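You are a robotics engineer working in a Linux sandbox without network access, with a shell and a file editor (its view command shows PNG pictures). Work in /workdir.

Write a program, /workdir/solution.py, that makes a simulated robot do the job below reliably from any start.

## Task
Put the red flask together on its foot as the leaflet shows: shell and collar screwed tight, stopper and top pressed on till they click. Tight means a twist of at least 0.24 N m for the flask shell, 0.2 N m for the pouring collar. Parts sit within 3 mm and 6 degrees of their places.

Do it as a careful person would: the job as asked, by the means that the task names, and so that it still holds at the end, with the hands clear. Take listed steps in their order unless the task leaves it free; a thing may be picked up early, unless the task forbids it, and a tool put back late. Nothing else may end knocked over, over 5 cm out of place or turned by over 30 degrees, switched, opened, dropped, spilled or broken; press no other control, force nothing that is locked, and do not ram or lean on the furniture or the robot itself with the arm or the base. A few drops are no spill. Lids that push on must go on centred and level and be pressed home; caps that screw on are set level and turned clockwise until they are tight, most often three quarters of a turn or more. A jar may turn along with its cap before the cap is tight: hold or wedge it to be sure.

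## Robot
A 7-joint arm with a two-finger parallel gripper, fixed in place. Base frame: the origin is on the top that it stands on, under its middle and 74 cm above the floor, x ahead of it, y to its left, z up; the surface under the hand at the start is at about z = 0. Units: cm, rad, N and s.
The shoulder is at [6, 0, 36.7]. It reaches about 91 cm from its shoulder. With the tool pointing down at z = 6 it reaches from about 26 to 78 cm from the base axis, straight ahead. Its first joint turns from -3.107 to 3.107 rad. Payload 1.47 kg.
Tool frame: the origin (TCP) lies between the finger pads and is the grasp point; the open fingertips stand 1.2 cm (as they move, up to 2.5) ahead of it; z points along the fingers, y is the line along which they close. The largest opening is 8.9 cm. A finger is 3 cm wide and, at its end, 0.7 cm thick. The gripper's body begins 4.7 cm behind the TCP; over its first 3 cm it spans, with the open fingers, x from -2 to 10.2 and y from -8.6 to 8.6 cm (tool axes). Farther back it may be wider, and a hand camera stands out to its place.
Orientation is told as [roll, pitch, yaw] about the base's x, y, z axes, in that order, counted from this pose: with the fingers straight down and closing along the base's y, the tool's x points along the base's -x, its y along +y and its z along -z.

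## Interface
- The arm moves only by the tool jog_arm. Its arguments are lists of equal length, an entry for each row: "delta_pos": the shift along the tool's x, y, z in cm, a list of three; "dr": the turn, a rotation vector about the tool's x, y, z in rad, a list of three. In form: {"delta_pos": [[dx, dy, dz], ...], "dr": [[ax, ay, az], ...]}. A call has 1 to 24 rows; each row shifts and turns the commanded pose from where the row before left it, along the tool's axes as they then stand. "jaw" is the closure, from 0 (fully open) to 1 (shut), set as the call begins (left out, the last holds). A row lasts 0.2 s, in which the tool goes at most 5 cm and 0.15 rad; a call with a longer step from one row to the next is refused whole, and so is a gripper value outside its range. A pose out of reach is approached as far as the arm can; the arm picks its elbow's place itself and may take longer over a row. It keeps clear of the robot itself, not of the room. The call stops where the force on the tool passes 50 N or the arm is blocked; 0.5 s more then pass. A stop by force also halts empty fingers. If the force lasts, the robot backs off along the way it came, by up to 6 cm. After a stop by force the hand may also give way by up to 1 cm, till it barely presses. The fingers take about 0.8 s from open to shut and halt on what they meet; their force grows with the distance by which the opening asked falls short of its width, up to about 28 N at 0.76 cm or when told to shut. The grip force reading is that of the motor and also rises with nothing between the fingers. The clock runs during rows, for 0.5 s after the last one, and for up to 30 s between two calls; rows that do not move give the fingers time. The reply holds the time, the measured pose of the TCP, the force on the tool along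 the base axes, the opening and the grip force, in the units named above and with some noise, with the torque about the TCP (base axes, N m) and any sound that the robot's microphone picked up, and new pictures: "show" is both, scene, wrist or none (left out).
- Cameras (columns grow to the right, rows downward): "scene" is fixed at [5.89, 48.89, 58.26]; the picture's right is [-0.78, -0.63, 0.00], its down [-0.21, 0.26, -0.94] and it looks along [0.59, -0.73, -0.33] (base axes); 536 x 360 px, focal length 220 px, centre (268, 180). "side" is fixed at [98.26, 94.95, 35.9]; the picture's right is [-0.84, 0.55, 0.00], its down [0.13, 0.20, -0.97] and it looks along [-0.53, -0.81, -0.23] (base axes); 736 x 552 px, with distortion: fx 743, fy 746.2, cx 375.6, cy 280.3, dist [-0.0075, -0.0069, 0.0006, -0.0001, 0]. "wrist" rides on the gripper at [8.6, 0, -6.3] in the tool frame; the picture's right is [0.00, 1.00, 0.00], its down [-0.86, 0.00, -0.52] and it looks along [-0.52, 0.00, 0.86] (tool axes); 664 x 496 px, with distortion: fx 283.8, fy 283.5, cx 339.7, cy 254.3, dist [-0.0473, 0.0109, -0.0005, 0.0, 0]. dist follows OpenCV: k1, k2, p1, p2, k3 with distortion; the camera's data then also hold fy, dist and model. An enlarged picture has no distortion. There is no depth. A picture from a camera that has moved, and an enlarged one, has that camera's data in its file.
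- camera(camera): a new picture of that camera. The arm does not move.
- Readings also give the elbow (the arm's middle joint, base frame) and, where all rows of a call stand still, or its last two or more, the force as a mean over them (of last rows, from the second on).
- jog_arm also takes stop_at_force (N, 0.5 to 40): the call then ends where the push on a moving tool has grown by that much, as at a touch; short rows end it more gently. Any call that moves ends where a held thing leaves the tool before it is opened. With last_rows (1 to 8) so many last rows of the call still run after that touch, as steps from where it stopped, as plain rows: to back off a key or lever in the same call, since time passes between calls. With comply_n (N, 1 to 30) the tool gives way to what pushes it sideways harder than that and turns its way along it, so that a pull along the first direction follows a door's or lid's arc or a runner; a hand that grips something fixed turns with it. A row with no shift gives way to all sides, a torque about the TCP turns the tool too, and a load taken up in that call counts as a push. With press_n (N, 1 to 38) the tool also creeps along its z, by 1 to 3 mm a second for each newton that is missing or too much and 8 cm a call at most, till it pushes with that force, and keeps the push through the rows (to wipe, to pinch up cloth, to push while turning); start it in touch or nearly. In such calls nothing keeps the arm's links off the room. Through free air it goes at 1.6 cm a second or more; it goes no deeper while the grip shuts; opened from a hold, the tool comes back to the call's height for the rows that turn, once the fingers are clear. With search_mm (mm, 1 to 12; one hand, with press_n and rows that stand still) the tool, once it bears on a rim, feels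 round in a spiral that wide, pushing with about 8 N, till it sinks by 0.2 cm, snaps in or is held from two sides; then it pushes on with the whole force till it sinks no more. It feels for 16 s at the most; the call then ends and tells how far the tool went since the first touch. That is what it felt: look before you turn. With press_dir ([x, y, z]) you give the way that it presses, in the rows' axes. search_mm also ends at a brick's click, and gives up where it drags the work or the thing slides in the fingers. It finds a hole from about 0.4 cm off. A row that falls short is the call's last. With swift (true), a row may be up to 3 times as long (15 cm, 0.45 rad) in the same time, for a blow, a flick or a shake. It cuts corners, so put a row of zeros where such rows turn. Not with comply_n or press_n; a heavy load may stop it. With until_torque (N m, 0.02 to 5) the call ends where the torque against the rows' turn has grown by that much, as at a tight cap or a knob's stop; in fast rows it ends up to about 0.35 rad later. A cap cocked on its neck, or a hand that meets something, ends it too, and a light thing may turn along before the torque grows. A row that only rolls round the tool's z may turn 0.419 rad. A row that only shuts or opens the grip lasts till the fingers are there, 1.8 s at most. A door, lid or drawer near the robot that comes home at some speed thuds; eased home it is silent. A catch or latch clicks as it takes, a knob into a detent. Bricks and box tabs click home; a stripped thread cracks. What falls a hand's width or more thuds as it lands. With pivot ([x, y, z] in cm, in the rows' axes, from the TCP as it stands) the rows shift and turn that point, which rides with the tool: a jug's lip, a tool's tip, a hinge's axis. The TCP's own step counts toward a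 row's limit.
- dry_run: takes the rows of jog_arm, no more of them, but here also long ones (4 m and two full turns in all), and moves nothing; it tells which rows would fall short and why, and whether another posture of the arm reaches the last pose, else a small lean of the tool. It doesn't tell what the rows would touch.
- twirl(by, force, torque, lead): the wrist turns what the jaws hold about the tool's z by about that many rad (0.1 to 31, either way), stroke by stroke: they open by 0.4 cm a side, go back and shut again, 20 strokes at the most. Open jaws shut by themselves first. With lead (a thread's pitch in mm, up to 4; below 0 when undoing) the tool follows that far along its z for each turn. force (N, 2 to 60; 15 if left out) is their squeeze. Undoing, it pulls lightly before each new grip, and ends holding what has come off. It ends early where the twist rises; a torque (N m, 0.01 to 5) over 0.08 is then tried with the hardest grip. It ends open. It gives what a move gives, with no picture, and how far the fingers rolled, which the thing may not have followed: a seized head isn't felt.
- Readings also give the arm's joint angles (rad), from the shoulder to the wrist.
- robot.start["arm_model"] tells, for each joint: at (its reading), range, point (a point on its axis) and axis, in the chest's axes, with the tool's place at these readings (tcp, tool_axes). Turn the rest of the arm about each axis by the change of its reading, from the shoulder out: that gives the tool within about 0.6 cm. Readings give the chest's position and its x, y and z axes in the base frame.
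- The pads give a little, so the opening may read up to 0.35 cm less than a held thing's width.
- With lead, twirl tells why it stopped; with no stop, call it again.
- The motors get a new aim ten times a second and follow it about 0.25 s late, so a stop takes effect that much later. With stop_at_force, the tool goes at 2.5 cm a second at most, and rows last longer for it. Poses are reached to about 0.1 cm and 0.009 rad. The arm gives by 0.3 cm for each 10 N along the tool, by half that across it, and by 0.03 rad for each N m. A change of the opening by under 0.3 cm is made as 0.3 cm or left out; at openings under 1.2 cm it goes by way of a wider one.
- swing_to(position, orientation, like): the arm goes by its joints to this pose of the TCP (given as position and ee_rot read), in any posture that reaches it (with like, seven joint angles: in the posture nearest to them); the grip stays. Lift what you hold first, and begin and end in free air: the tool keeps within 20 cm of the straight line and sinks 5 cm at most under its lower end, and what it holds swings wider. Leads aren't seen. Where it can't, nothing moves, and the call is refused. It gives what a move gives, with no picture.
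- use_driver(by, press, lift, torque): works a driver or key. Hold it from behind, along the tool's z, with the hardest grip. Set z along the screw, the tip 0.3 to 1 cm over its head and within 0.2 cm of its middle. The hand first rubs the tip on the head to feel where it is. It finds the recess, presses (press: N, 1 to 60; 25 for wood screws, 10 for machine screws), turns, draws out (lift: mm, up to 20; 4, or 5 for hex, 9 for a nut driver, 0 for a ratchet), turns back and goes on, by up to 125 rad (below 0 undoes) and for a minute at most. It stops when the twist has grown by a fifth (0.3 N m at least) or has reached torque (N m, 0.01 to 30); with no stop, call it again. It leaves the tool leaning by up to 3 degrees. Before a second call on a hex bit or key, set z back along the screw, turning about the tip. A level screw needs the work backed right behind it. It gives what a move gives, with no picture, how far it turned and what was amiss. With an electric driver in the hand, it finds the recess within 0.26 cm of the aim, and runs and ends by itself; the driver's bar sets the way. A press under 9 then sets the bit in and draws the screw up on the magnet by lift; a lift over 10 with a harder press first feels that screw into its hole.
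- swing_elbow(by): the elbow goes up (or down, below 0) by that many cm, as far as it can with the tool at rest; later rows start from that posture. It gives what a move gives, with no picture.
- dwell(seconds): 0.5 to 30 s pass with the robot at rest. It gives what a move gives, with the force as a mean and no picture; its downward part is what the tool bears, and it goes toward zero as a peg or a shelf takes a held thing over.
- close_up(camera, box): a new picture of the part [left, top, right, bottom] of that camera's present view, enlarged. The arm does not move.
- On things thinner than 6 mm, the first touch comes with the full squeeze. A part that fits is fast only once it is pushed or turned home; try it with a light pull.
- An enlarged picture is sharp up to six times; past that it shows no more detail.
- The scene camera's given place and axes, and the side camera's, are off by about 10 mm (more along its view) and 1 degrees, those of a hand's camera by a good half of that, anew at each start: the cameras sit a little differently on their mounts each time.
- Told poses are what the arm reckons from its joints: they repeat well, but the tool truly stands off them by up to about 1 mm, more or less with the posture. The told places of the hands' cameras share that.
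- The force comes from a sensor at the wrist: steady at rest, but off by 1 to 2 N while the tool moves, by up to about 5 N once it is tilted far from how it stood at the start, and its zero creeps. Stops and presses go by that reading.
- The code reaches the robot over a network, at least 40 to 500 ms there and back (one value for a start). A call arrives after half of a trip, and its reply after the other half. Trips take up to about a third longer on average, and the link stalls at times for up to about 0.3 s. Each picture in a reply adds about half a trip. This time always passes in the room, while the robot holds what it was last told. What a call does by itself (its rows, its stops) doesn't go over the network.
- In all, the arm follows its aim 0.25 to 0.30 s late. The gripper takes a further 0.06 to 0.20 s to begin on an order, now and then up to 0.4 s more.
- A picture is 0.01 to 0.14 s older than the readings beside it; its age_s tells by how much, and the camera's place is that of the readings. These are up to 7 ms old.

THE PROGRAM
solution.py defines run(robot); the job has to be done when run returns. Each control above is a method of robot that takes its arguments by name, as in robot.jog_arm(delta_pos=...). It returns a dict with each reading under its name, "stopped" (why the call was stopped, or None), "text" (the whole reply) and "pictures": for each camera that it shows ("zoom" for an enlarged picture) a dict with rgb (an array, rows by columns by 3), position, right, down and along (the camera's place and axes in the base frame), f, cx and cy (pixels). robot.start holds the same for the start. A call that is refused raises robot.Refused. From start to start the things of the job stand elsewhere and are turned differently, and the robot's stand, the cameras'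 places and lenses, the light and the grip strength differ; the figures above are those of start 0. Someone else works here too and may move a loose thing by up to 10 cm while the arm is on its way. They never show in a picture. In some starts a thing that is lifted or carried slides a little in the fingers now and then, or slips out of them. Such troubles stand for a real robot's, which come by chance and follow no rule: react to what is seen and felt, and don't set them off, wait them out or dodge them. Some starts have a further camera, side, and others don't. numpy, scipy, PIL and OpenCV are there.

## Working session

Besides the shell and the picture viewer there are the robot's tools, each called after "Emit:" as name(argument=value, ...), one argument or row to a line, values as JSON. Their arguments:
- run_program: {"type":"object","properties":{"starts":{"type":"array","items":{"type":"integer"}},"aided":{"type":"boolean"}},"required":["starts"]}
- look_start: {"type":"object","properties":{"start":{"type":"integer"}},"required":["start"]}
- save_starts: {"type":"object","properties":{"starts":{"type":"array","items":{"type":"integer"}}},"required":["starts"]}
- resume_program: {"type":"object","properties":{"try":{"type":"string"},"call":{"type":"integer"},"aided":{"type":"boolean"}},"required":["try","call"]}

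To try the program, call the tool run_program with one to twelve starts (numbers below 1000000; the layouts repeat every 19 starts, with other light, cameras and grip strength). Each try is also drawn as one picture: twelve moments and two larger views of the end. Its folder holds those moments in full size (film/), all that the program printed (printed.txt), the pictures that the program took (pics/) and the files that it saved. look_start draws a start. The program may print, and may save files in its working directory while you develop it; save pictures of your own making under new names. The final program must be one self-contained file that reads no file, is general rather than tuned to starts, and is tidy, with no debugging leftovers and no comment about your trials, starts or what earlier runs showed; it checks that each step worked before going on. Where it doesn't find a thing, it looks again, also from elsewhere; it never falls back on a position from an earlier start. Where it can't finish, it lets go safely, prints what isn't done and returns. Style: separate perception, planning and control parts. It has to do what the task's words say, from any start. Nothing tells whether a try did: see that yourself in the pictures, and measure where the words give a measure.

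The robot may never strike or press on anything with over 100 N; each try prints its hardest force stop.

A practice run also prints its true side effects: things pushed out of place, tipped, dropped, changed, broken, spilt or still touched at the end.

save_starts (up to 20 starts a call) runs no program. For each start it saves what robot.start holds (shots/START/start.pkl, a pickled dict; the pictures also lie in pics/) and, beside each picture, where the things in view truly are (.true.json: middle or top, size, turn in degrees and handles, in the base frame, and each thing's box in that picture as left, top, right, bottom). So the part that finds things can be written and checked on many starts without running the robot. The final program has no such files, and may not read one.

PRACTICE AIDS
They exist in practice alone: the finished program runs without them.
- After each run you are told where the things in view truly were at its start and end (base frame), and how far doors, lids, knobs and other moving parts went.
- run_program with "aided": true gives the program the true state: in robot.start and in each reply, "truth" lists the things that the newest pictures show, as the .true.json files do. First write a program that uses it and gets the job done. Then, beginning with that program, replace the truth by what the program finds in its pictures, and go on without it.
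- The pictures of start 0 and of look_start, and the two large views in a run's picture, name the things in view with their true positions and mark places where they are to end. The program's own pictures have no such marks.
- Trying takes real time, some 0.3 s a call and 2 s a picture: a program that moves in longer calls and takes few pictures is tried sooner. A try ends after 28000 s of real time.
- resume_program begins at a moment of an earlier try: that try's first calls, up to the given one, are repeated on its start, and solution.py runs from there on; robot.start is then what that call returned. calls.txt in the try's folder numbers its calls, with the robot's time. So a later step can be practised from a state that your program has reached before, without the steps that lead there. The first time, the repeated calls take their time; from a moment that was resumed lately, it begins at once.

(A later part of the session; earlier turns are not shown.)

```bash
cd /workdir && cat src/a_head.py src/d_planning.py src/e_control.py
```

```text
"""Assemble the red flask on its foot: cushion, liner, seal, shell, collar, stopper, top.

The file has four parts: the shapes of the things, perception (finding and measuring them with
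the wrist camera), planning (grasps and paths) and control (arm motions and the job's steps).
Units are cm, rad, N and N m; places are in the robot's base frame.
"""
from collections import Counter
from contextlib import suppress
from copy import copy
from dataclasses import dataclass, field
from functools import cached_property

import cv2
import numpy as np
from scipy import ndimage
from scipy.optimize import least_squares
from scipy.spatial import ConvexHull
from scipy.spatial.transform import Rotation

X, Y, Z = np.eye(3)


def unit(v):
    return v / np.maximum(np.linalg.norm(v, axis=-1, keepdims=True), 1e-9)


def turn(rotvec):
    return Rotation.from_rotvec(rotvec).as_matrix()


def angle_between(a, b):
    return float(np.arccos(np.clip(unit(a) @ unit(b), -1, 1)))


def wrap(angle):
    return (angle + np.pi) % (2 * np.pi) - np.pi


def heading(angle):
    return np.array([np.cos(angle), np.sin(angle), 0.0])


def level_gap(a, b):
    return float(np.hypot(a[0] - b[0], a[1] - b[1]))


def at_height(point, z):
    return np.array([point[0], point[1], z], float)



# ======================================================================================
# Planning
# ======================================================================================

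TOOL_DOWN = np.diag([-1.0, 1.0, -1.0])
SHOULDER = np.array([6.0, 0.0, 36.7])
ARM_LENGTH, HAND_LENGTH = 71.0, 30.0   # from the shoulder to the wrist, and on to the TCP
TRAVEL_HEIGHT = 23.0
WRIST_LIMIT = 2.9
YAWS = np.arange(-8, 8) * np.pi / 8
LEAN_RANGE = (-0.55, 1.12)   # how far the hand can lean near the board: camera down, camera up
FALLEN = 0.6                 # a part that is tilted more has to be stood up first


def tool_at(yaw, lean=0.0):
    """The tool's axes with the fingers down and the camera looking towards heading(yaw)."""
    return turn(yaw * Z) @ TOOL_DOWN @ turn(lean * Y)


def swing_between(a, b):
    """The rotation vector of the shortest turn from one direction to another."""
    return unit(np.cross(a, b)) * angle_between(a, b)


def lean_and_yaw(tool):
    lean = swing_between(-Z, tool[:, 2])
    camera_side = turn(-lean) @ tool[:, 0]
    return lean, np.arctan2(-camera_side[1], -camera_side[0])


def bearing(point):
    return np.arctan2(point[1] - SHOULDER[1], point[0] - SHOULDER[0])


def wrist_angle(tcp, tool):
    """About where the last joint stands at a pose, with the elbow up."""
    return wrap(bearing(tcp) - np.pi - lean_and_yaw(tool)[1])


def hand_points(opening):
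    """Points over the fingers, knuckles, body, camera and wrist, in the tool's axes."""
    half, tip = opening / 2, finger_reach(opening)
    boxes = [((-1.5, 1.5), (half, half + 0.8), (tip - 1.5, tip)),
             ((-1.5, 1.5), (half, half + 1.6), (tip - 4.5, tip - 2.0)),
             ((-2.0, 2.0), (half, half + 4.2), (-9.0, tip - 4.7)),
             ((-3.8, 3.8), (0.0, 6.2), (-16.0, -6.5)),
             ((-6.0, -3.8), (0.0, 2.8), (-14.0, -8.5)),
             ((6.5, 11.0), (0.0, 2.6), (-9.0, -4.7)),
             ((-5.5, 5.5), (0.0, 5.5), (-26.0, -17.0))]
    points = np.concatenate([
        np.stack(np.meshgrid(*[np.linspace(a, b, int((b - a) / 2.2) + 2) for a, b in box]), -1)
        .reshape(-1, 3) for box in boxes])
    return np.concatenate([points, points * [1, -1, 1]])


class Bench:
    """What is known to be where: the board, its fittings, the loose parts and the flask so far."""

    def __init__(self):
        self.flask, self.loose = {}, {}
        self.lost = []        # parts that have to be looked for
        self.fell = set()     # parts that may no longer stand upright
        self.peg = None       # where the seal is kept
        self.back = self.along = self.yaw = None

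    def set_board(self, foot, back):
        self.flask, self.loose = {FOOT: foot}, {}
        self.back, self.along, self.yaw = back, np.cross(Z, back), np.arctan2(back[1], back[0])

    @property
    def middle(self):
        return self.flask[FOOT].base

    @property
    def flask_top(self):
        return max(pose.at(shape.height)[2] for shape, pose in self.flask.items())

    def others(self, shape):
        return [item for item in {**self.flask, **self.loose}.items() if item[0] is not shape]

    def note(self, shape, where=None, pose=None):
        """Note that a part is now among the loose ones or on the flask, or else in the hand."""
        self.flask.pop(shape, None)
        self.loose.pop(shape, None)
        self.lost = [other for other in self.lost if other is not shape]
        if where is not None:
            where[shape] = pose

    def lose(self, shape):
        self.note(shape)
        self.lost.append(shape)

    def home(self, shape, height=None):
        """A part's upright pose on the flask: in its seat, or at a height over the foot's underside."""
        handling = HANDLING[shape]
        centre = self.flask[handling.onto].at(handling.onto.height)
        return Pose(at_height(centre, self.middle[2] + (handling.seat if height is None else height)))

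    def is_set_on(self, shape):
        """Whether a part rests on the flask so that it can be fastened."""
        pose, rest = self.flask[shape], self.home(shape, HANDLING[shape].rest)
        leeway = {CUSHION: 0.4, SEAL: 0.3}.get(shape, 0.12)
        return (level_gap(pose.at(shape.height / 2), rest.base) < 0.25 + leeway
                and pose.tilt < leeway and pose.base[2] < rest.base[2] + leeway)

    def is_home(self, shape):
        pose, home = self.flask[shape], self.home(shape)
        tolerance = 0.3 if shape in SCREWED + LATCHED else 0.2
        return (abs(pose.base[2] - home.base[2]) < tolerance and pose.tilt < 0.07
                and level_gap(pose.base, home.base) < 0.35)

    def on_board(self, points, margin=0.0):
        offset = points - self.middle
        return ((np.abs(offset @ self.along) < BOARD_HALF_LENGTH + margin)
                & (np.abs(offset @ self.back) < BOARD_HALF_WIDTH + margin))

    def ground(self, points):
        """Height of the board or table under points. The leaflet may lean anywhere behind."""
        behind = (points - self.middle) @ self.back - BOARD_HALF_WIDTH
        return np.maximum(self.middle[2] - BOARD_THICKNESS * ~self.on_board(points, 0.5),
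                          np.minimum(1.5 * behind, 27.0))

    def obstacles(self, points, ignored=()):
        """For each thing on the board: the points' level distance from it, and its top."""
        rounds = [(self.middle, self.middle, 5.8, self.middle[2] + 1.0)]
        if self.peg is not None:
            rounds.append((self.peg, self.peg, 1.9, self.middle[2] + 1.3))
        for shape, pose in self.others(None):
            if shape not in ignored:
                rounds.append((pose.base, pose.at(shape.height), shape.radius,
                               shape.hull(pose)[:, 2].max()))
        for a, b, radius, top in rounds:
            offset, length = (points - a)[:, :2], (b - a)[:2]
            along = np.clip(offset @ length / max(length @ length, 1e-6), 0, 1)
            yield np.linalg.norm(offset - np.outer(along, length), axis=1) - radius, top

    def headroom(self, points, margin):
        """How far the points can sink before one meets something within a level margin of it."""
        floor = self.ground(points)
        for shape in self.lost:
            floor = np.maximum(floor, self.middle[2] + shape.height)
        for distance, top in self.obstacles(points):
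            floor = np.maximum(floor, np.where(distance < margin, top, -np.inf))
        return (points[:, 2] - floor).min()

    def elbow_room(self, points, ignored=()):
        """The least level distance from the points to a thing as high as they are, up to 2.5."""
        room = 2.5 if (points[:, 2] > self.ground(points) - 0.05).all() else -2.5
        for distance, top in self.obstacles(points, ignored):
            room = distance[points[:, 2] < top + 0.15].min(initial=room)
        return room

    def free_spots(self):
        """The places on the board, in easy reach, that are farthest from everything, best first."""
        spots = np.array([self.middle + u * self.along + v * self.back
                          for u in range(-27, 28, 3) for v in range(-9, 4, 3)])
        room = np.min([distance - 0.3 * min(top - self.middle[2], 15)
                       for distance, top in self.obstacles(spots)], axis=0)
        reach = np.linalg.norm((spots - SHOULDER)[:, :2], axis=1)
        return spots[np.argsort(0.5 * np.maximum(np.abs(reach - 47) - 8, 0) - np.minimum(room, 10))[:20]]

    def resting_poses(self, shape, on_side):
        """The ways in which a loose part may lie, on its side or on end, on the board or the table."""
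        if on_side:
            count = int(np.pi * max(shape.height / 0.9, 6))
            rests = [rest.moved(0, turn(2 * np.pi * k / count * Z))
                     for rest in shape.rests() if rest.axis[0] > 0.1 for k in range(count)]
        elif shape is SEAL:
            rests = [Pose(PEG_LUG_HEIGHT * Z), Pose(0 * Z)]
        else:
            rests = [Pose(0 * Z)] + [Pose(shape.height * Z, -Z)] * (shape in self.fell)
        drops = (0, BOARD_THICKNESS) if shape in self.fell else (0,)
        return [rest.moved(self.middle - drop * Z) for rest in rests for drop in drops]

    def leaning_poses(self, shape):
        """The ways in which a fallen part may lean, with its middle over the foot."""
        step = min(1.2 / shape.height, 0.25)
        for tilt in np.arange(step, np.pi / 2 if shape is SEAL else np.pi, step):
            if shape.height > 6 and tilt > 0.35 and abs(tilt - np.pi / 2) > 0.2:
                continue
            for angle in np.arange(0, 2 * np.pi, step / np.sin(tilt)):
                axis = turn(tilt * heading(angle)) @ Z
                pose = Pose(-shape.height / 2 * axis, axis)
                yield pose.moved(self.middle + (0.4 - shape.hull(pose)[:, 2].min()) * Z)

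    def settled(self, shape, pose):
        """The resting pose on the board or the table that is nearest to a pose."""
        rest = min(shape.rests(), key=lambda rest: abs(rest.tilt - pose.tilt))
        middle = pose.at(shape.height / 2)
        ground = self.middle[2] - (0 if self.on_board(middle) else BOARD_THICKNESS)
        return rest.moved(at_height(middle, ground), turn(np.arctan2(pose.axis[1], pose.axis[0]) * Z))

    def may_lie(self, shape, pose, ignored=()):
        """Whether a loose part would be in reach at a pose, with ground under it and room."""
        middle = pose.at(shape.height / 2)
        below_board = shape.hull(pose)[:, 2].min() < self.middle[2] - 1.5
        return (22 < level_gap(middle, 0 * Z) < 82 and below_board != self.on_board(middle)
                and (middle - self.middle) @ self.back < BOARD_HALF_WIDTH + shape.radius + 1
                and all(level_gap(middle, place.at(other.height / 2)) > other.radius + 1
                        for other, place in self.others(shape) if other not in ignored))


def opening_for(width):
    return min(width + 2.0, 8.9)


def grip_depth(shape, pose, opening):
    """How far a part, at pose in the tool, reaches back between the fingers."""
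    return finger_reach(opening) - min(pose.base[2], pose.at(shape.height)[2])


def tip_play(shape, pose, opening):
    """How much wider than the opening the fingers stand where they meet a part near their tips."""
    return np.interp(grip_depth(shape, pose, opening), [0.7, 0.85], [0.1, 0.0])


def clear_of_ground(bench, tcp, tool, width):
    """A grasp, raised as far as the closed fingers need to stay off the ground."""
    corners = tcp + np.array([[x, 0, finger_reach(width)] for x in (-1.5, 1.5)]) @ tool.T
    return tcp + max((bench.ground(corners) + 0.12 - corners[:, 2]).max(), 0) * Z, tool


def top_grasp(bench, shape, pose, yaw):
    """The TCP and the tool's axes that take a part from its upper end."""
    width, tips = HANDLING[shape].width, HANDLING[shape].tips
    if shape is SEAL and shape in bench.flask:
        tips = -0.1   # the liner's shoulder lies just below
    tool = turn(swing_between(Z, pose.axis)) @ tool_at(yaw)
    return clear_of_ground(bench, pose.at(tips + finger_reach(width)), tool, width)


def girth_grasp(bench, shape, pose, yaw, lean):
    """The TCP and the tool's axes that take a part across its girth, however it lies."""
    tool, width = tool_at(yaw, lean), 2 * shape.radius
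    closing = tool[:, 1]
    tool = turn(swing_between(closing, closing - (closing @ pose.axis) * pose.axis)) @ tool
    height = max(0.6 * shape.height, min(shape.height, 2.7))
    if pose.axis[2] < -0.9:
        height = shape.height / 2
    tcp = pose.at(height) - (finger_reach(width) - 0.9) * tool[:, 2]
    return clear_of_ground(bench, tcp, tool, width)


def room_for(bench, tcp, tool, opening, ignored):
    """The hand's level distance from the nearest thing at a pose; -inf if the arm can't get there."""
    if abs(wrist_angle(tcp, tool)) > WRIST_LIMIT:
        return -np.inf
    return bench.elbow_room(tcp + hand_points(opening) @ tool.T, ignored)


def best_yaw(bench, tcp_and_tool, opening, ignored, liked):
    """The yaw near the liked one that leaves the hand most room."""
    return wrap(max(liked + YAWS, key=lambda yaw: (
        room_for(bench, *tcp_and_tool(yaw), opening, ignored) - 0.4 * abs(yaw - liked))))


def lies_awkwardly(bench, shape):
    """Whether a loose part has fallen over, or stands too close to something to be taken from above."""
    pose, opening = bench.loose[shape], opening_for(HANDLING[shape].width)
    return pose.tilt > FALLEN or shape.height < 6 and all(
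        room_for(bench, *top_grasp(bench, shape, pose, bench.yaw + yaw), opening, [shape]) < 0.3
        for yaw in YAWS)


def rescue_angles(bench, shape, standoff):
    """The yaw and lean of the girth grasp for a part that lies awkwardly.

    Room for the hand comes first. Then a fallen part is taken with the camera low over its
    upper end, from where the hand can turn it farthest.
    """
    pose, opening = bench.loose[shape], opening_for(2 * shape.radius)
    on_side = pose.tilt > FALLEN and pose.axis[2] > -0.9
    liked_yaw = np.arctan2(-pose.axis[1], -pose.axis[0]) if on_side else bench.yaw
    liked_lean = LEAN_RANGE[0] if pose.tilt > FALLEN else 0.0

    def merit(angles):
        tcp, tool = girth_grasp(bench, shape, pose, *angles)
        before = tcp - standoff * tool[:, 2]
        wrist = at_height(before, max(before[2], TRAVEL_HEIGHT)) - HAND_LENGTH * tool[:, 2]
        if np.linalg.norm(wrist - SHOULDER) > ARM_LENGTH:
            return -np.inf
        room = min(room_for(bench, place, tool, opening, [shape]) for place in (tcp, before))
        return min(room, 0.8) - 0.4 * abs(angles[1] - liked_lean) - 0.1 * abs(angles[0] - liked_yaw)

    return max(((liked_yaw + yaw, lean) for yaw in ((0, np.pi) if on_side else YAWS)
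                for lean in np.linspace(-1, 1, 9) * LEAN_RANGE[0]), key=merit)


def resting_lean(shape, pose):
    """The lean at which a held part, at pose in the tool, would rest as nearly upright as it can."""
    rests = np.array([rest.tilt for rest in shape.rests()])
    return min(np.linspace(*LEAN_RANGE, 168), key=lambda lean: (
        rests + 4 * np.abs(angle_between(tool_at(0, lean) @ pose.axis, Z) - rests)).min())


def landing(bench, shape, pose, opening):
    """The TCP and the tool's axes that rest a held part, at pose in the tool, on a free spot."""
    body, lean = np.vstack([hand_points(opening), shape.hull(pose)]), resting_lean(shape, pose)
    liked = bench.yaw + (np.pi if lean > 0.3 else 0)
    options = []
    for rank, spot in enumerate(bench.free_spots()):
        for aside in (0, -0.4, 0.4, -0.8, 0.8):
            tool = tool_at(liked + aside, lean)
            points = body @ tool.T
            tcp = at_height(spot - tool @ pose.at(shape.height / 2), spot[2] - points[:, 2].min())
            if abs(wrist_angle(tcp, tool)) < WRIST_LIMIT:
                options.append((bench.elbow_room(tcp + points) - 0.04 * rank - 0.4 * abs(aside), tcp, tool))
    return max(options, key=lambda option: option[0])[1:]


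def route(bench, start, goal, wrist, body, lowest, stride):
    """Waypoints from one (tcp, tool) to another, no higher than the things between them ask.

    body holds the points that travel, in the tool's axes; wrist is the last joint's angle.
    """
    (from_lean, from_yaw), (to_lean, to_yaw) = lean_and_yaw(start[1]), lean_and_yaw(goal[1])
    unturned = wrist + wrap(bearing(goal[0]) - bearing(start[0]))
    spin = min(wrap(to_yaw - from_yaw) + np.array([0, -2, 2]) * np.pi,
               key=lambda a: abs(a) + 100 * max(abs(unturned - a) - WRIST_LIMIT, 0))
    count = int(max(level_gap(start[0], goal[0]) / stride,
                    (abs(spin) + np.linalg.norm(to_lean - from_lean)) / 0.135)) + 1
    stations = [(start[0] + (goal[0] - start[0]) * f,
                 turn(from_lean + (to_lean - from_lean) * f) @ tool_at(from_yaw + spin * f))
                for f in np.linspace(0, 1, count + 1)]
    needed = np.array([tcp[2] + 1.4 - bench.headroom(tcp + body @ tool.T, 1.3 + stride / 2)
                       for tcp, tool in stations])
    legs = np.maximum(np.maximum(needed[1:], needed[:-1]), lowest)
    legs = np.minimum(np.maximum.accumulate(np.maximum(legs, start[0][2])),
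                      np.maximum.accumulate(np.maximum(legs, goal[0][2])[::-1])[::-1])
    waypoints = []
    for height, before, after in zip(legs, stations, stations[1:]):
        waypoints += [(at_height(tcp, height), tool) for tcp, tool in (before, after)]
    return waypoints + [goal]


# ======================================================================================
# Control
# ======================================================================================

LOOKOUTS = [np.array(place, float) for place in ((46, 5, 36), (40, 28, 36), (40, -22, 36), (60, 0, 34))]


class Mishap(Exception):
    """A step went wrong in a way that another try may mend."""


class Stuck(Exception):
    """The job cannot go on."""


class Arm:
    """Moves the arm and the fingers, and keeps the newest readings."""
    WIDEST = 8.9

    def __init__(self, robot, bench):
        self.robot, self.bench, self.clicks = robot, bench, 0
        self.held = None   # the part in the fingers, and its pose in the tool's axes
        self._read(robot.start)
        self._aim_here()

    def _read(self, reply):
        self.tcp = np.array(reply['position'], float)
        self.tool = Rotation.from_euler('xyz', reply['ee_rot']).as_matrix() @ TOOL_DOWN
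        self.force = np.array(reply.get('mean force', reply['ft_force']), float)
        self.twist = reply['wrist_torque'][2]
        self.opening, self.squeeze = reply['width'], reply['gripper_force']
        self.joints = reply['joint angles']
        self.clicks += any(sound in str(reply.get('heard')) for sound in ('snap', 'click'))
        return reply

    def _order(self, control, **arguments):
        try:
            return self._read(control(**arguments))
        except self.robot.Refused as refusal:
            self._aim_here()
            raise Mishap(f'the robot refused a move ({refusal})') from refusal

    def _aim_here(self):
        self.aim_tcp, self.aim_tool = self.tcp, self.tool

    def _jog(self, poses, **options):
        """Run one row to each pose. Returns why the arm stopped early, or None."""
        for first in range(0, len(poses), 24):
            origin, shifts, turns = self.aim_tcp, [], []
            for tcp, tool in poses[first:first + 24]:
                shifts.append((self.aim_tool.T @ (tcp - self.aim_tcp)).tolist())
                turns.append(Rotation.from_matrix(self.aim_tool.T @ tool).as_rotvec().tolist())
                self.aim_tcp, self.aim_tool = tcp, tool
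            reply = self._order(self.robot.jog_arm, delta_pos=shifts, dr=turns, **options)
            stopped = reply['stopped']
            if stopped and "row's line" in reply['text']:
                line = unit(self.aim_tcp - origin)
                self.aim_tcp = origin + line * ((self.tcp - origin) @ line)
            elif stopped or 'press_n' in options:
                self._aim_here()
            if stopped and 'left the tool' in stopped and self.held:
                raise Mishap('it slipped')
            if stopped:
                return stopped
        return None

    def _rows(self, waypoints, stride):
        rows, tcp, tool = [], self.aim_tcp, self.aim_tool
        for goal, goal_tool in waypoints:
            spin = Rotation.from_matrix(tool.T @ goal_tool).as_rotvec()
            count = int(max(np.linalg.norm(goal - tcp) / stride, np.linalg.norm(spin) / 0.14) + 0.99)
            rows += [(tcp + (goal - tcp) * k / count, tool @ turn(spin * k / count))
                     for k in range(1, count + 1)]
            tcp, tool = rows[-1] if rows else (tcp, tool)
        return rows

    @property
    def yaw(self):
        return lean_and_yaw(self.aim_tool)[1]

    # ---- through free air

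    def follow(self, waypoints, stride=4.0):
        """Pass through the waypoints, by at most stride in a row."""
        stopped = self._jog(self._rows(waypoints, stride))
        if stopped and 'left the tool' in stopped:
            stopped = self._jog(self._rows(waypoints[-1:], stride))
        if not stopped and np.linalg.norm(self.tcp - self.aim_tcp) > 1.0:
            self.wait()
        if stopped or np.linalg.norm(self.tcp - self.aim_tcp) > 1.0:
            self._aim_here()
            raise Mishap(f'the arm did not get there ({stopped or "out of reach"})')

    def move(self, tcp, tool=None, stride=4.0):
        self.follow([(tcp, self.aim_tool if tool is None else tool)], stride)

    def rise(self, by, stride=2.0):
        self.move(self.aim_tcp + by * Z, stride=stride)

    def move_exactly(self, tcp, tool):
        """Move, and take out what the arm stands off its aim."""
        self.move(tcp, tool, stride=1.5)
        if np.linalg.norm(self.tcp - tcp) > 0.08 or np.abs(self.tool - tool).max() > 0.012:
            self._aim_here()
            self.move(tcp, tool)

    def travel(self, tcp, tool):
        """Go over the things on the bench: well above them if empty, low and slowly if not."""
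        body, lowest, stride = hand_points(self.opening), TRAVEL_HEIGHT, 4.0
        if self.held:
            shape, pose = self.held
            body, lowest, stride = np.vstack([body, shape.hull(pose), pose.base]), 0.0, 2.0
        self.follow(route(self.bench, (self.aim_tcp, self.aim_tool), (tcp, tool), self.joints[6],
                          body, lowest, stride), stride + 0.05)

    def roomy_tool(self, tcp, aside=0.0):
        """Upright tool axes that leave the hand room at a place, facing the back if they can."""
        return tool_at(best_yaw(self.bench, lambda yaw: (tcp, tool_at(yaw)), self.opening, (),
                                self.bench.yaw + aside))

    def hover(self, tcp, aside=0.0):
        self.travel(tcp, self.roomy_tool(tcp, aside))

    @property
    def twisted(self):
        """Whether the elbow has swung aside, where joints come near their limits."""
        return max(abs(self.joints[2]), abs(self.joints[4])) > 0.9

    def untwist(self):
        """Go to a high pose in free air, and take the elbow-up posture there."""
        tcp = LOOKOUTS[0]
        yaw = bearing(tcp) - 0.9
        wrist = wrist_angle(tcp, tool_at(yaw))
        with suppress(Mishap):
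            self.move(at_height(self.tcp, tcp[2]))
            self.move(tcp, tool_at(self.yaw))
            self.roll(wrist + 0.3 - self.joints[6])
        self._order(self.robot.swing_to, position=tcp.tolist(), orientation=[0, 0, float(yaw)],
                    like=[bearing(tcp), -0.2, 0, 2.2, 0, 1.2, wrist])
        self.aim_tcp, self.aim_tool = tcp, tool_at(yaw)

    # ---- in touch

    def feel(self, tcp, force=3.0, stride=0.5):
        """Move until something is touched. Returns whether that happened."""
        return self._jog(self._rows([(tcp, self.aim_tool)], stride), stop_at_force=force) is not None

    def push(self, shift, spin=0.0):
        """One small step in contact, with a roll about the fingers."""
        self._jog([(self.aim_tcp + shift, self.aim_tool @ turn(spin * Z))])

    def roll(self, angle, rate=0.4, **options):
        count = int(abs(angle) / rate) + 1
        self._jog([(self.aim_tcp, self.aim_tool @ turn(angle * k / count * Z))
                   for k in range(1, count + 1)], **options)

    def twirl(self, angle, torque):
        """Screw or unscrew what is between the fingers. Returns whether the twist stopped it."""
        reply = self._order(self.robot.twirl, by=angle, force=25, torque=torque,
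                            lead=3.0 if angle > 0 else -3.0)
        self._aim_here()
        return 'twist' in (reply['stopped'] or '')

    def wait(self):
        self._order(self.robot.dwell, seconds=0.5)

    # ---- the fingers

    def open_to(self, opening):
        closure = float(np.clip(1 - opening / self.WIDEST, 0, 1))
        self._order(self.robot.jog_arm, delta_pos=[[0, 0, 0]], dr=[[0, 0, 0]], jaw=closure)

    def in_tool(self, pose):
        return pose.moved(-self.tool.T @ self.tcp, self.tool.T)

    def held_pose(self):
        return self.held[1].moved(self.tcp, self.tool)

    def feels_part(self):
        """Whether something is between the fingers; a light hold is tightened to tell."""
        if self.squeeze < 3:
            self.open_to(self.opening - 0.5)
        return self.squeeze > 1.5 and self.opening > 0.3

    def release(self, by=1.5):
        self.held = None
        self.open_to(self.opening + by)
```

```bash
cd /workdir && cat src/b_shapes.py src/b_shapes2.py; cat dev/hooks.py dev/trouble.py dev/res.py
```

```text
# ======================================================================================
# Shapes
# ======================================================================================

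@dataclass(frozen=True)
class Pose:
    """Where a turned part is: the middle of its underside, and its axis from there to its top."""
    base: np.ndarray
    axis: np.ndarray = field(default_factory=Z.copy)

    def at(self, height):
        return self.base + height * self.axis

    def moved(self, shift, rotation=np.eye(3), pivot=np.zeros(3)):
        return Pose(pivot + rotation @ (self.base - pivot) + shift, rotation @ self.axis)

    @property
    def tilt(self):
        return angle_between(self.axis, Z)


class Lathe:
    """A turned part. The outline is its half section as (radius, height), counter-clockwise."""
    CELL = 0.02

    def __init__(self, name, outline, rings):
        self.name = name
        self.outline = np.array(outline, float)
        self.rings = np.array(rings, float)
        self.radius, self.height = self.outline.max(0)
        self.squash = np.zeros((3, 3))
        sides = np.diff(self.outline, axis=0)
        self.bends = [(corner, sides[k:k + 2]) for k, corner in enumerate(outline[1:-1])
                      if corner not in rings and sides[k:k + 2, 1].max() > 0]
        corners = np.round(self.outline / self.CELL).astype(np.int32) + [0, 2]
        solid = np.zeros(corners.max(0)[::-1] + 3, np.uint8)
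        cv2.fillPoly(solid, [corners], 1)
        self.solid = cv2.erode(solid, np.ones((5, 5), np.uint8)) > 0

    def squeezed(self, direction, width):
        """The same part, pressed oval to this width along a direction."""
        oval = copy(self)
        oval.squash = np.outer(direction, direction) * max(1 - width / 2 / self.radius, 0)
        return oval

    def hull(self, pose, margin=0.0):
        """Points round both ends of the part, a margin outside it."""
        first = unit(np.cross(pose.axis, [0.3, 0.5, 0.1]))
        a = np.arange(16)[:, None] * np.pi / 8
        rim = (self.radius + margin) * (np.cos(a) * first + np.sin(a) * np.cross(pose.axis, first))
        return np.concatenate([pose.at(0) + rim, pose.at(self.height) + rim])

    def rests(self):
        """The poses in which the part lies still on a flat top, with its middle over the origin."""
        heights, radii = np.nonzero(self.solid)
        centroid = np.array([0, (np.average(heights, weights=radii) - 2) * self.CELL])
        corners = np.vstack([self.outline, self.outline * [-1, 1]])
        corners = corners[ConvexHull(corners).vertices]
        for a, b in zip(corners, np.roll(corners, -1, axis=0)):
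            across, up = side = unit(b - a)
            length = (b - a) @ side
            if up >= 0 and length > 0.5 and -0.15 < (centroid - a) @ side < length + 0.15:
                yield Pose(np.array([-up * self.height / 2, 0, a @ [up, -across]]), np.array([up, 0, across]))

    def contains(self, pose, points):
        offset = points - pose.base
        z = offset @ pose.axis
        r = np.sqrt(np.maximum(np.einsum('...i,...i', offset, offset) - z * z, 0))
        rows, columns = self.solid.shape
        return self.solid[np.clip(z / self.CELL + 2.5, 0, rows - 1).astype(int),
                          np.minimum(r / self.CELL + 0.5, columns - 1).astype(int)]

    def hides(self, pose, points, eye):
        """Which of the points this part covers, seen from the eye."""
        reach = np.hypot(self.radius, self.height / 2)
        rays = unit(eye - points)
        nearest = np.einsum('ni,ni->n', pose.at(self.height / 2) - points, rays)
        steps = np.maximum(nearest[:, None] + np.arange(-reach, reach, 0.09), 0)
        return self.contains(pose, points[:, None] + steps[..., None] * rays[:, None]).any(1)

    def edges(self, pose, eye, spacing):
        """Points on the rings and side contours that the eye sees, and the edge's way at each."""
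        eye_z = (eye - pose.base) @ pose.axis
        outward = eye - pose.at(eye_z) + 1e-6 * np.array([0.3, 0.5, 0.7])
        eye_r = np.linalg.norm(outward)
        side = unit(np.cross(pose.axis, outward))
        frame = np.array([np.cross(side, pose.axis), side, pose.axis])
        points, ways = [], []

        def ring(r, z, shown=lambda cosine: cosine > -2):
            count = max(12, int(2 * np.pi * r / spacing))
            a = (np.arange(count) + 0.5) * 2 * np.pi / count
            a = a[shown(np.cos(a))]
            points.append(np.stack([r * np.cos(a), r * np.sin(a), np.full(len(a), z)], 1))
            ways.append(np.stack([-np.sin(a), np.cos(a), np.zeros(len(a))], 1))

        for r, z in self.rings:
            ring(r, z)
        for (r, z), slopes in self.bends:
            ring(r, z, lambda cosine: np.logical_xor(
                *[dz * (eye_r * cosine - r) > dr * (eye_z - z) for dr, dz in slopes]))
        for (r0, z0), (r1, z1) in zip(self.outline, self.outline[1:]):
            count = int(np.hypot(r1 - r0, z1 - z0) / spacing + 0.3)
            if z1 - z0 < 0.05 or count == 0:
                continue
            cosine = (r0 + (r1 - r0) / (z1 - z0) * (eye_z - z0)) / eye_r
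            if abs(cosine) >= 1:
                continue
            for sine in np.sqrt(1 - cosine ** 2) * np.array([1, -1]):
                a, b = np.array([[r0 * cosine, r0 * sine, z0], [r1 * cosine, r1 * sine, z1]])
                points.append(a + np.outer((np.arange(count) + 0.5) / count, b - a))
                ways.append(np.tile(unit(b - a), (count, 1)))
        points, ways = pose.base + np.concatenate(points) @ frame, np.concatenate(ways) @ frame
        seen = ~self.hides(pose, points, eye)
        return (points - (points - pose.base) @ self.squash)[seen], ways[seen]


FOOT = Lathe('foot',
             [(0, 0), (4.05, 0), (4.05, 0.8), (3.37, 1.0), (3.37, 2.07), (3.25, 2.2), (3.04, 2.2),
              (3.04, 0.5), (2.7, 0.5), (2.7, 1.1), (2.5, 1.1), (2.35, 0.95), (2.35, 0.5), (0, 0.5)],
             [(3.37, 2.07), (3.25, 2.2), (3.04, 2.2), (2.7, 1.1), (2.5, 1.1), (2.35, 0.95),
              (2.35, 0.5)])
CUSHION = Lathe('cushion',
                [(0, 0), (2.2, 0), (2.29, 0.1), (2.29, 1.8), (2.1, 1.8), (1.94, 1.65), (1.94, 0.5),
                 (0, 0.5)],
                [(2.29, 0.1), (2.29, 1.8), (2.1, 1.8), (1.94, 1.65), (1.94, 0.5)])
LINER = Lathe('liner',
              [(0, 0), (1.77, 0), (1.85, 1.5), (2.37, 1.5), (2.66, 2.1), (2.79, 2.8), (2.79, 10.3),
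               (2.61, 11.3), (2.15, 12.2), (1.7, 12.2), (1.7, 13.55), (1.55, 13.7), (1.3, 13.7),
               (1.3, 9), (0, 9)],
              [(1.77, 0), (2.15, 12.2), (1.7, 13.55), (1.55, 13.7), (1.3, 13.7)])
SEAL = Lathe('seal',
             [(1.75, 0.1), (1.85, 0), (2.25, 0), (2.25, 0.6), (1.85, 0.6), (1.75, 0.5)],
             [(1.75, 0.1), (2.25, 0), (2.25, 0.6), (1.85, 0.6)])
SHELL = Lathe('shell',
              [(3.4, 0), (3.67, 0), (3.67, 10.8), (2.68, 13.2), (2.14, 13.2), (2.14, 14.69),
               (2.04, 14.8), (1.76, 14.8), (1.76, 12.8), (3.4, 10.4)],
              [(3.67, 0), (3.67, 10.8), (2.68, 13.2), (2.14, 14.69), (2.04, 14.8), (1.76, 14.8)]
              + [(3.69, z) for z in (2.3, 4.8, 8.85, 9.2)])
COLLAR = Lathe('collar',
               [(2.2, 0), (3.0, 0), (3.0, 0.4), (2.55, 0.4), (2.55, 1.9), (2.45, 2.0), (1.9, 2.0),
                (1.9, 2.6), (1.55, 2.6), (1.35, 2.4), (1.35, 1.6), (2.2, 1.6)],
               [(3.0, 0), (3.0, 0.4), (2.55, 1.9), (2.45, 2.0), (1.9, 2.0), (1.9, 2.6), (1.55, 2.6),
                (1.35, 2.4)])
STOPPER = Lathe('stopper',
                [(0, 0), (1.1, 0), (1.29, 0.2), (1.29, 2.0), (1.7, 2.0), (1.7, 3.4), (1.5, 3.6),
                 (0, 3.6)],
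                [(1.29, 0.2), (1.7, 2.0), (1.7, 3.4), (1.5, 3.6)])
TOP = Lathe('top',
            [(2.7, 0), (2.96, 0), (2.96, 4.6), (2.76, 4.8), (0, 4.8), (0, 4.5), (2.7, 4.5)],
            [(2.7, 0), (2.96, 0), (2.96, 4.6), (2.76, 4.8), (2.7, 4.5)])
RUBBER, SCREWED, LATCHED = (CUSHION, SEAL), (SHELL, COLLAR), (STOPPER, TOP)

BOARD_HALF_LENGTH, BOARD_HALF_WIDTH, BOARD_THICKNESS = 34.0, 14.0, 2.4
FOOT_FLOOR = CUSHION_FLOOR = 0.5
PEG_LUG_HEIGHT = 1.0


@dataclass(frozen=True)
class Handling:
    """How a part is held and where it goes. Heights on the flask count from the foot's underside."""
    width: float   # of the part, where the fingers take it
    tips: float    # height of the fingertips over its underside
    give: float    # how much narrower than the part the fingers are asked to close
    onto: Lathe    # the part that centres it
    rest: float    # highest that its underside lies when it has been set on properly
    seat: float    # height of its underside when it is home


# In the order of the leaflet's steps.
HANDLING = {
    CUSHION: Handling(width=4.58, tips=0.95, give=0.28, onto=FOOT, rest=1.0, seat=0.5),
    LINER: Handling(width=5.58, tips=7.8, give=0.58, onto=CUSHION, rest=1.3, seat=1.0),
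    SEAL: Handling(width=4.5, tips=-0.6, give=0.09, onto=LINER, rest=14.9, seat=13.2),
    SHELL: Handling(width=4.28, tips=13.35, give=9.0, onto=FOOT, rest=2.15, seat=1.0),
    COLLAR: Handling(width=5.1, tips=0.7, give=9.0, onto=SHELL, rest=15.4, seat=14.2),
    STOPPER: Handling(width=3.4, tips=1.95, give=9.0, onto=COLLAR, rest=15.4, seat=14.9),
    TOP: Handling(width=5.92, tips=1.8, give=9.0, onto=STOPPER, rest=15.2, seat=14.7),
}
TWIST = {SHELL: 0.36, COLLAR: 0.31}   # half as much again as the task calls tight



# ---------------------------------------------------------------- dev hooks (not in the final file)
import time as _time, pickle as _pickle, traceback as _tb
_TRUE={'foot':'flask foot','cushion':'rubber cushion','liner':'glass liner','seal':'neck seal','shell':'flask shell','collar':'pouring collar','stopper':'flask stopper','top':'flask top'}
class _Spy:
    def __init__(s,robot):
        s.r=robot; s.start=robot.start; s.Refused=robot.Refused; s.n=0; s.f=open('log.txt','w'); s.truth={}; s.clock=0; s.job=None; s.states={}
    def log(s,*a): print(*a,file=s.f,flush=True)
    def __getattr__(s,name):
        fn=getattr(s.r,name)
        def call(**kw):
            if s.job and s.job.bench.flask:
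                b=s.job.bench; P=lambda d:{k.name:(v.base.tolist(),v.axis.tolist()) for k,v in d.items()}; h=s.job.arm.held
                s.states[s.n]=dict(flask=P(b.flask),loose=P(b.loose),lost=[x.name for x in b.lost],fell=[x.name for x in b.fell],peg=None if b.peg is None else b.peg.tolist(),back=b.back.tolist(),mount=s.job.scout.eyes.mount.error.tolist(),to_do=[x.name for x in s.job.to_do],held=P({h[0]:h[1]}) if h else {})
            s.n+=1
            try: r=fn(**kw)
            except s.Refused as e: s.log(s.n,name,'REFUSED',e,str(kw)[:300]); raise
            for t in r.get('truth',[]):
                old=s.truth.get(t['name']); s.truth[t['name']]=t
                cur=_TRUE[s.job.to_do[0].name] if s.job and s.job.to_do else ''
                if old and t['name']!=cur and np.linalg.norm(np.subtract(old['centre'],t['centre']))>0.5: s.log('   TRUEMOVE',t['name'],old['centre'],t['centre'],t.get('tilt'),'during',cur)
            k={a:b for a,b in kw.items() if a not in('delta_pos','dr','camera')}
            if 'delta_pos' in kw: k['n']=len(kw['delta_pos'])
            k=' '.join(f'{a}={np.round(b,2).tolist() if not isinstance(b,str) else b}' for a,b in k.items())
            if 'position' in r and 'ee_rot' in r:
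                s.clock=r['clock']
                extra=[l[:110] for l in r['text'].split('\n') if l.split(':')[0] not in('clock','position','ee_rot','ft_force','wrist_torque','width','gripper_force','joint angles','elbow','chest position','chest axes',"joints allow a turn about the tool's z of",'truth','mean force')]
                extra=['TOUCH' if 'changed by as much' in l else l for l in extra]
                s.log(f"{s.n} {name[:5]} {k} t={r['clock']} p={r['position']} e={r['ee_rot']} F={r['ft_force']} Tz={r['wrist_torque'][2]} w={r['width']} g={r['gripper_force']} j7={r['joint angles'][6]}".replace(', ',','),*extra)
            elif name=='dry_run': s.log(s.n,name,r['text'][:200].replace('\n',' | '))
            return r
        return call
_run=run
def run(robot):
    global fit_pose,search,seems_gone
    spy=_Spy(robot); fit0=fit_pose; search0=search; gone0=seems_gone; fits=[]; t0=_time.process_time(); quiet=[]
    def fit_pose(v,shape,pose,slides,tilts=(),others=()):
        f=fit0(v,shape,pose,slides,tilts,others)
        t=spy.truth.get(_TRUE.get(shape.name)); mid=f.pose.at(shape.height/2)
        err='' if not t else 'err %s tilt %s'%(np.round(mid-t['centre'],2).tolist(),t['tilt'])
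        if quiet:
            spy.log(f'   GLANCE@{spy.n} {shape.name} {f.support:.2f} scale {v.scale(mid):.1f} {err}'); return f
        spy.log(f'   FIT@{spy.n} {shape.name} {f.support:.2f} ev {f.evidence:.0f} base {np.round(f.pose.base,2).tolist()} axis {np.round(f.pose.axis,3).tolist()} moved {np.round(v.tool.T@(f.pose.base-pose.base),2).tolist()} {err}')
        if f.support<0.53 or not t or np.linalg.norm(mid-t['centre'])>0.3 or f.pose.tilt>0.1:
            im=v.rgb.copy(); P,_=shape.edges(f.pose,v.eye,0.3); P=P[v.shows(P,others)]
            for u in v.project(P): cv2.circle(im,(int(u[0]*16),int(u[1]*16)),20,(0,255,0) if f.support>0.5 else (255,0,255),-1,cv2.LINE_AA,4)
            cv2.putText(im,f'{spy.n} {shape.name} {f.support:.2f}',(5,30),0,1,(0,0,255),2)
            cv2.imwrite(f'fit_{spy.n:03d}_{len(fits):03d}.jpg',im[...,::-1],[1,80])
        fits.append(dict(n=spy.n,shape=shape.name,support=f.support,guess=(pose.base,pose.axis),pose=(f.pose.base,f.pose.axis),slides=slides,tilts=tilts,others=[(a.name,b.base,b.axis) for a,b in others],tcp=v.tcp,tool=v.tool,w=v.opening,error=v.mount.error.copy(),eye=v.told_eye,focal=v.focal,centre=v.centre,truth=t))
        return f
    def seems_gone(*a):
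        quiet.append(1)
        try: return gone0(*a)
        finally: quiet.pop()
    def wrap_(fn,name):
        def w(self,*a,**k):
            if isinstance(self,Job): spy.job=self
            spy.log('==',name,*[getattr(x,'name','') for x in a],f'(call {spy.n})')
            try: r=fn(self,*a,**k)
            except (Mishap,Stuck) as e: spy.log('!!',name,repr(e)); raise
            if name=='survey': spy.log('   MOUNT',np.round(self.eyes.mount.error,3),'foot',self.bench.middle,'back',self.bench.back)
            if name in('check_seat','fasten'): spy.log('   ->',name,r)
            if name=='likely_places': spy.log('   PLACES',[(*np.round(p.base,1).tolist(),*np.round(p.axis,1).tolist()) for p in r])
            return r
        return w
    for cls in (Job,Scout,Carrier,Fastener):
        for name in ('prepare','survey','pick','set_on','fasten','check_seat','locate','likely_places','find_on_flask','rescue','review','put_down','let_go','unscrew'):
            if hasattr(cls,name): setattr(cls,name,wrap_(getattr(cls,name),name))
    if '_trouble' in globals(): _trouble(spy)
    try: _run(spy)
    finally: _pickle.dump(spy.states,open('states.pkl','wb')); _pickle.dump(fits,open('fits.pkl','wb')); spy.log('cpu',_time.process_time()-t0)

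_DROPS=%s
def _trouble(spy):
    import zlib
    rng=np.random.default_rng(zlib.crc32(np.ascontiguousarray(spy.start['pictures']['wrist']['rgb']).tobytes()))
    todo={k:rng.uniform(*_DROPS.get('span',(0.15,0.95))) for k,p in _DROPS.items() if k!='span' and rng.random()<p}
    spy.log('DROPS',todo); follow0=Arm.follow
    def follow(self,waypoints,stride=4.0):
        if self.held and self.held[0].name in todo and len(waypoints)>8 and stride>2 and stride<2.1:
            shape=self.held[0]; k=int(todo.pop(shape.name)*len(waypoints))
            follow0(self,waypoints[:k+1],stride); w=self.opening
            spy.log('!! EMULATED DROP',shape.name,np.round(self.held_pose().base,1)); print('drop',shape.name,np.round(self.held_pose().base,1))
            held=self.held; self.held=None
            self.open_to(w+0.8); self.wait(); self.wait()
            for t in spy.camera(camera='wrist').get('truth',[]):
                if t['name']==_TRUE[shape.name]: spy.log('!! NOW',t['centre'],t['tilt']); print('   now',t['centre'],t['tilt'])
            if shape in RUBBER:
                self.open_to(w); self.held=held
                return follow0(self,waypoints[k:],stride)
            self.open_to(w-HANDLING[shape].give); self.held=held
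            raise Mishap('it slipped out of the fingers')
        return follow0(self,waypoints,stride)
    Arm.follow=follow
_print=print; _said=[]
def print(*a,**k):
    if k: return _print(*a,**k)
    line=' '.join(map(str,a)); _said.append(line)
    if _said.count(line)<3: _print(line)
# res.py run call [expfile] : solution.py = lib + hooks, restored to the job's state at that call; expfile may define experiment(job,robot)
import sys,glob,pickle,subprocess
subprocess.run(['/workdir/dev/build.sh','dev'])
if sys.argv[1].endswith('.txt'): st=eval(open(sys.argv[1]).read())
else: st=pickle.load(open(sorted(glob.glob('/workdir/runs/'+sys.argv[1]+'*'))[-1]+'/states.pkl','rb'))[int(sys.argv[2])]
exp=open(sys.argv[3]).read() if len(sys.argv)>3 else ''
open('/workdir/solution.py','a').write('''
_ST=%r
def T(robot,*names):
    for t in robot.camera(camera='wrist')['truth']:
        if any(n in t['name'] for n in names): print('   ',t['name'],t['centre'],t['foot_top_z'],t['tilt'],t['yaw'])
def S(a,tag=''): print(tag,np.round(a.tcp,2),np.round(a.force,1),a.twist,a.opening)
def experiment(job,robot): job.assemble(); print('assembled')
%s
def _run(robot):
    robot.start={**robot.r.dwell(seconds=0.5),'pictures':robot.r.camera(camera='wrist')['pictures']}
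    job=Job(robot); robot.job=job; b=job.bench; N={s.name:s for s in (FOOT,*HANDLING)}
    P=lambda d:{N[k]:Pose(np.array(v[0]),np.array(v[1])) for k,v in d.items()}
    b.set_board(None,np.array(_ST['back'])); b.flask=P(_ST['flask']); b.loose=P(_ST['loose']); b.lost=[N[x] for x in _ST['lost']]; b.fell={N[x] for x in _ST['fell']}
    b.peg=None if _ST['peg'] is None else np.array(_ST['peg']); job.scout.eyes.mount.error=np.array(_ST['mount']); job.to_do=[N[x] for x in _ST['to_do']]
    for item in P(_ST['held']).items(): job.arm.held=item
    job.prepare=lambda:None
    try: experiment(job,robot)
    except Stuck as e: print('STUCK',e)
'''%(st,exp))
```

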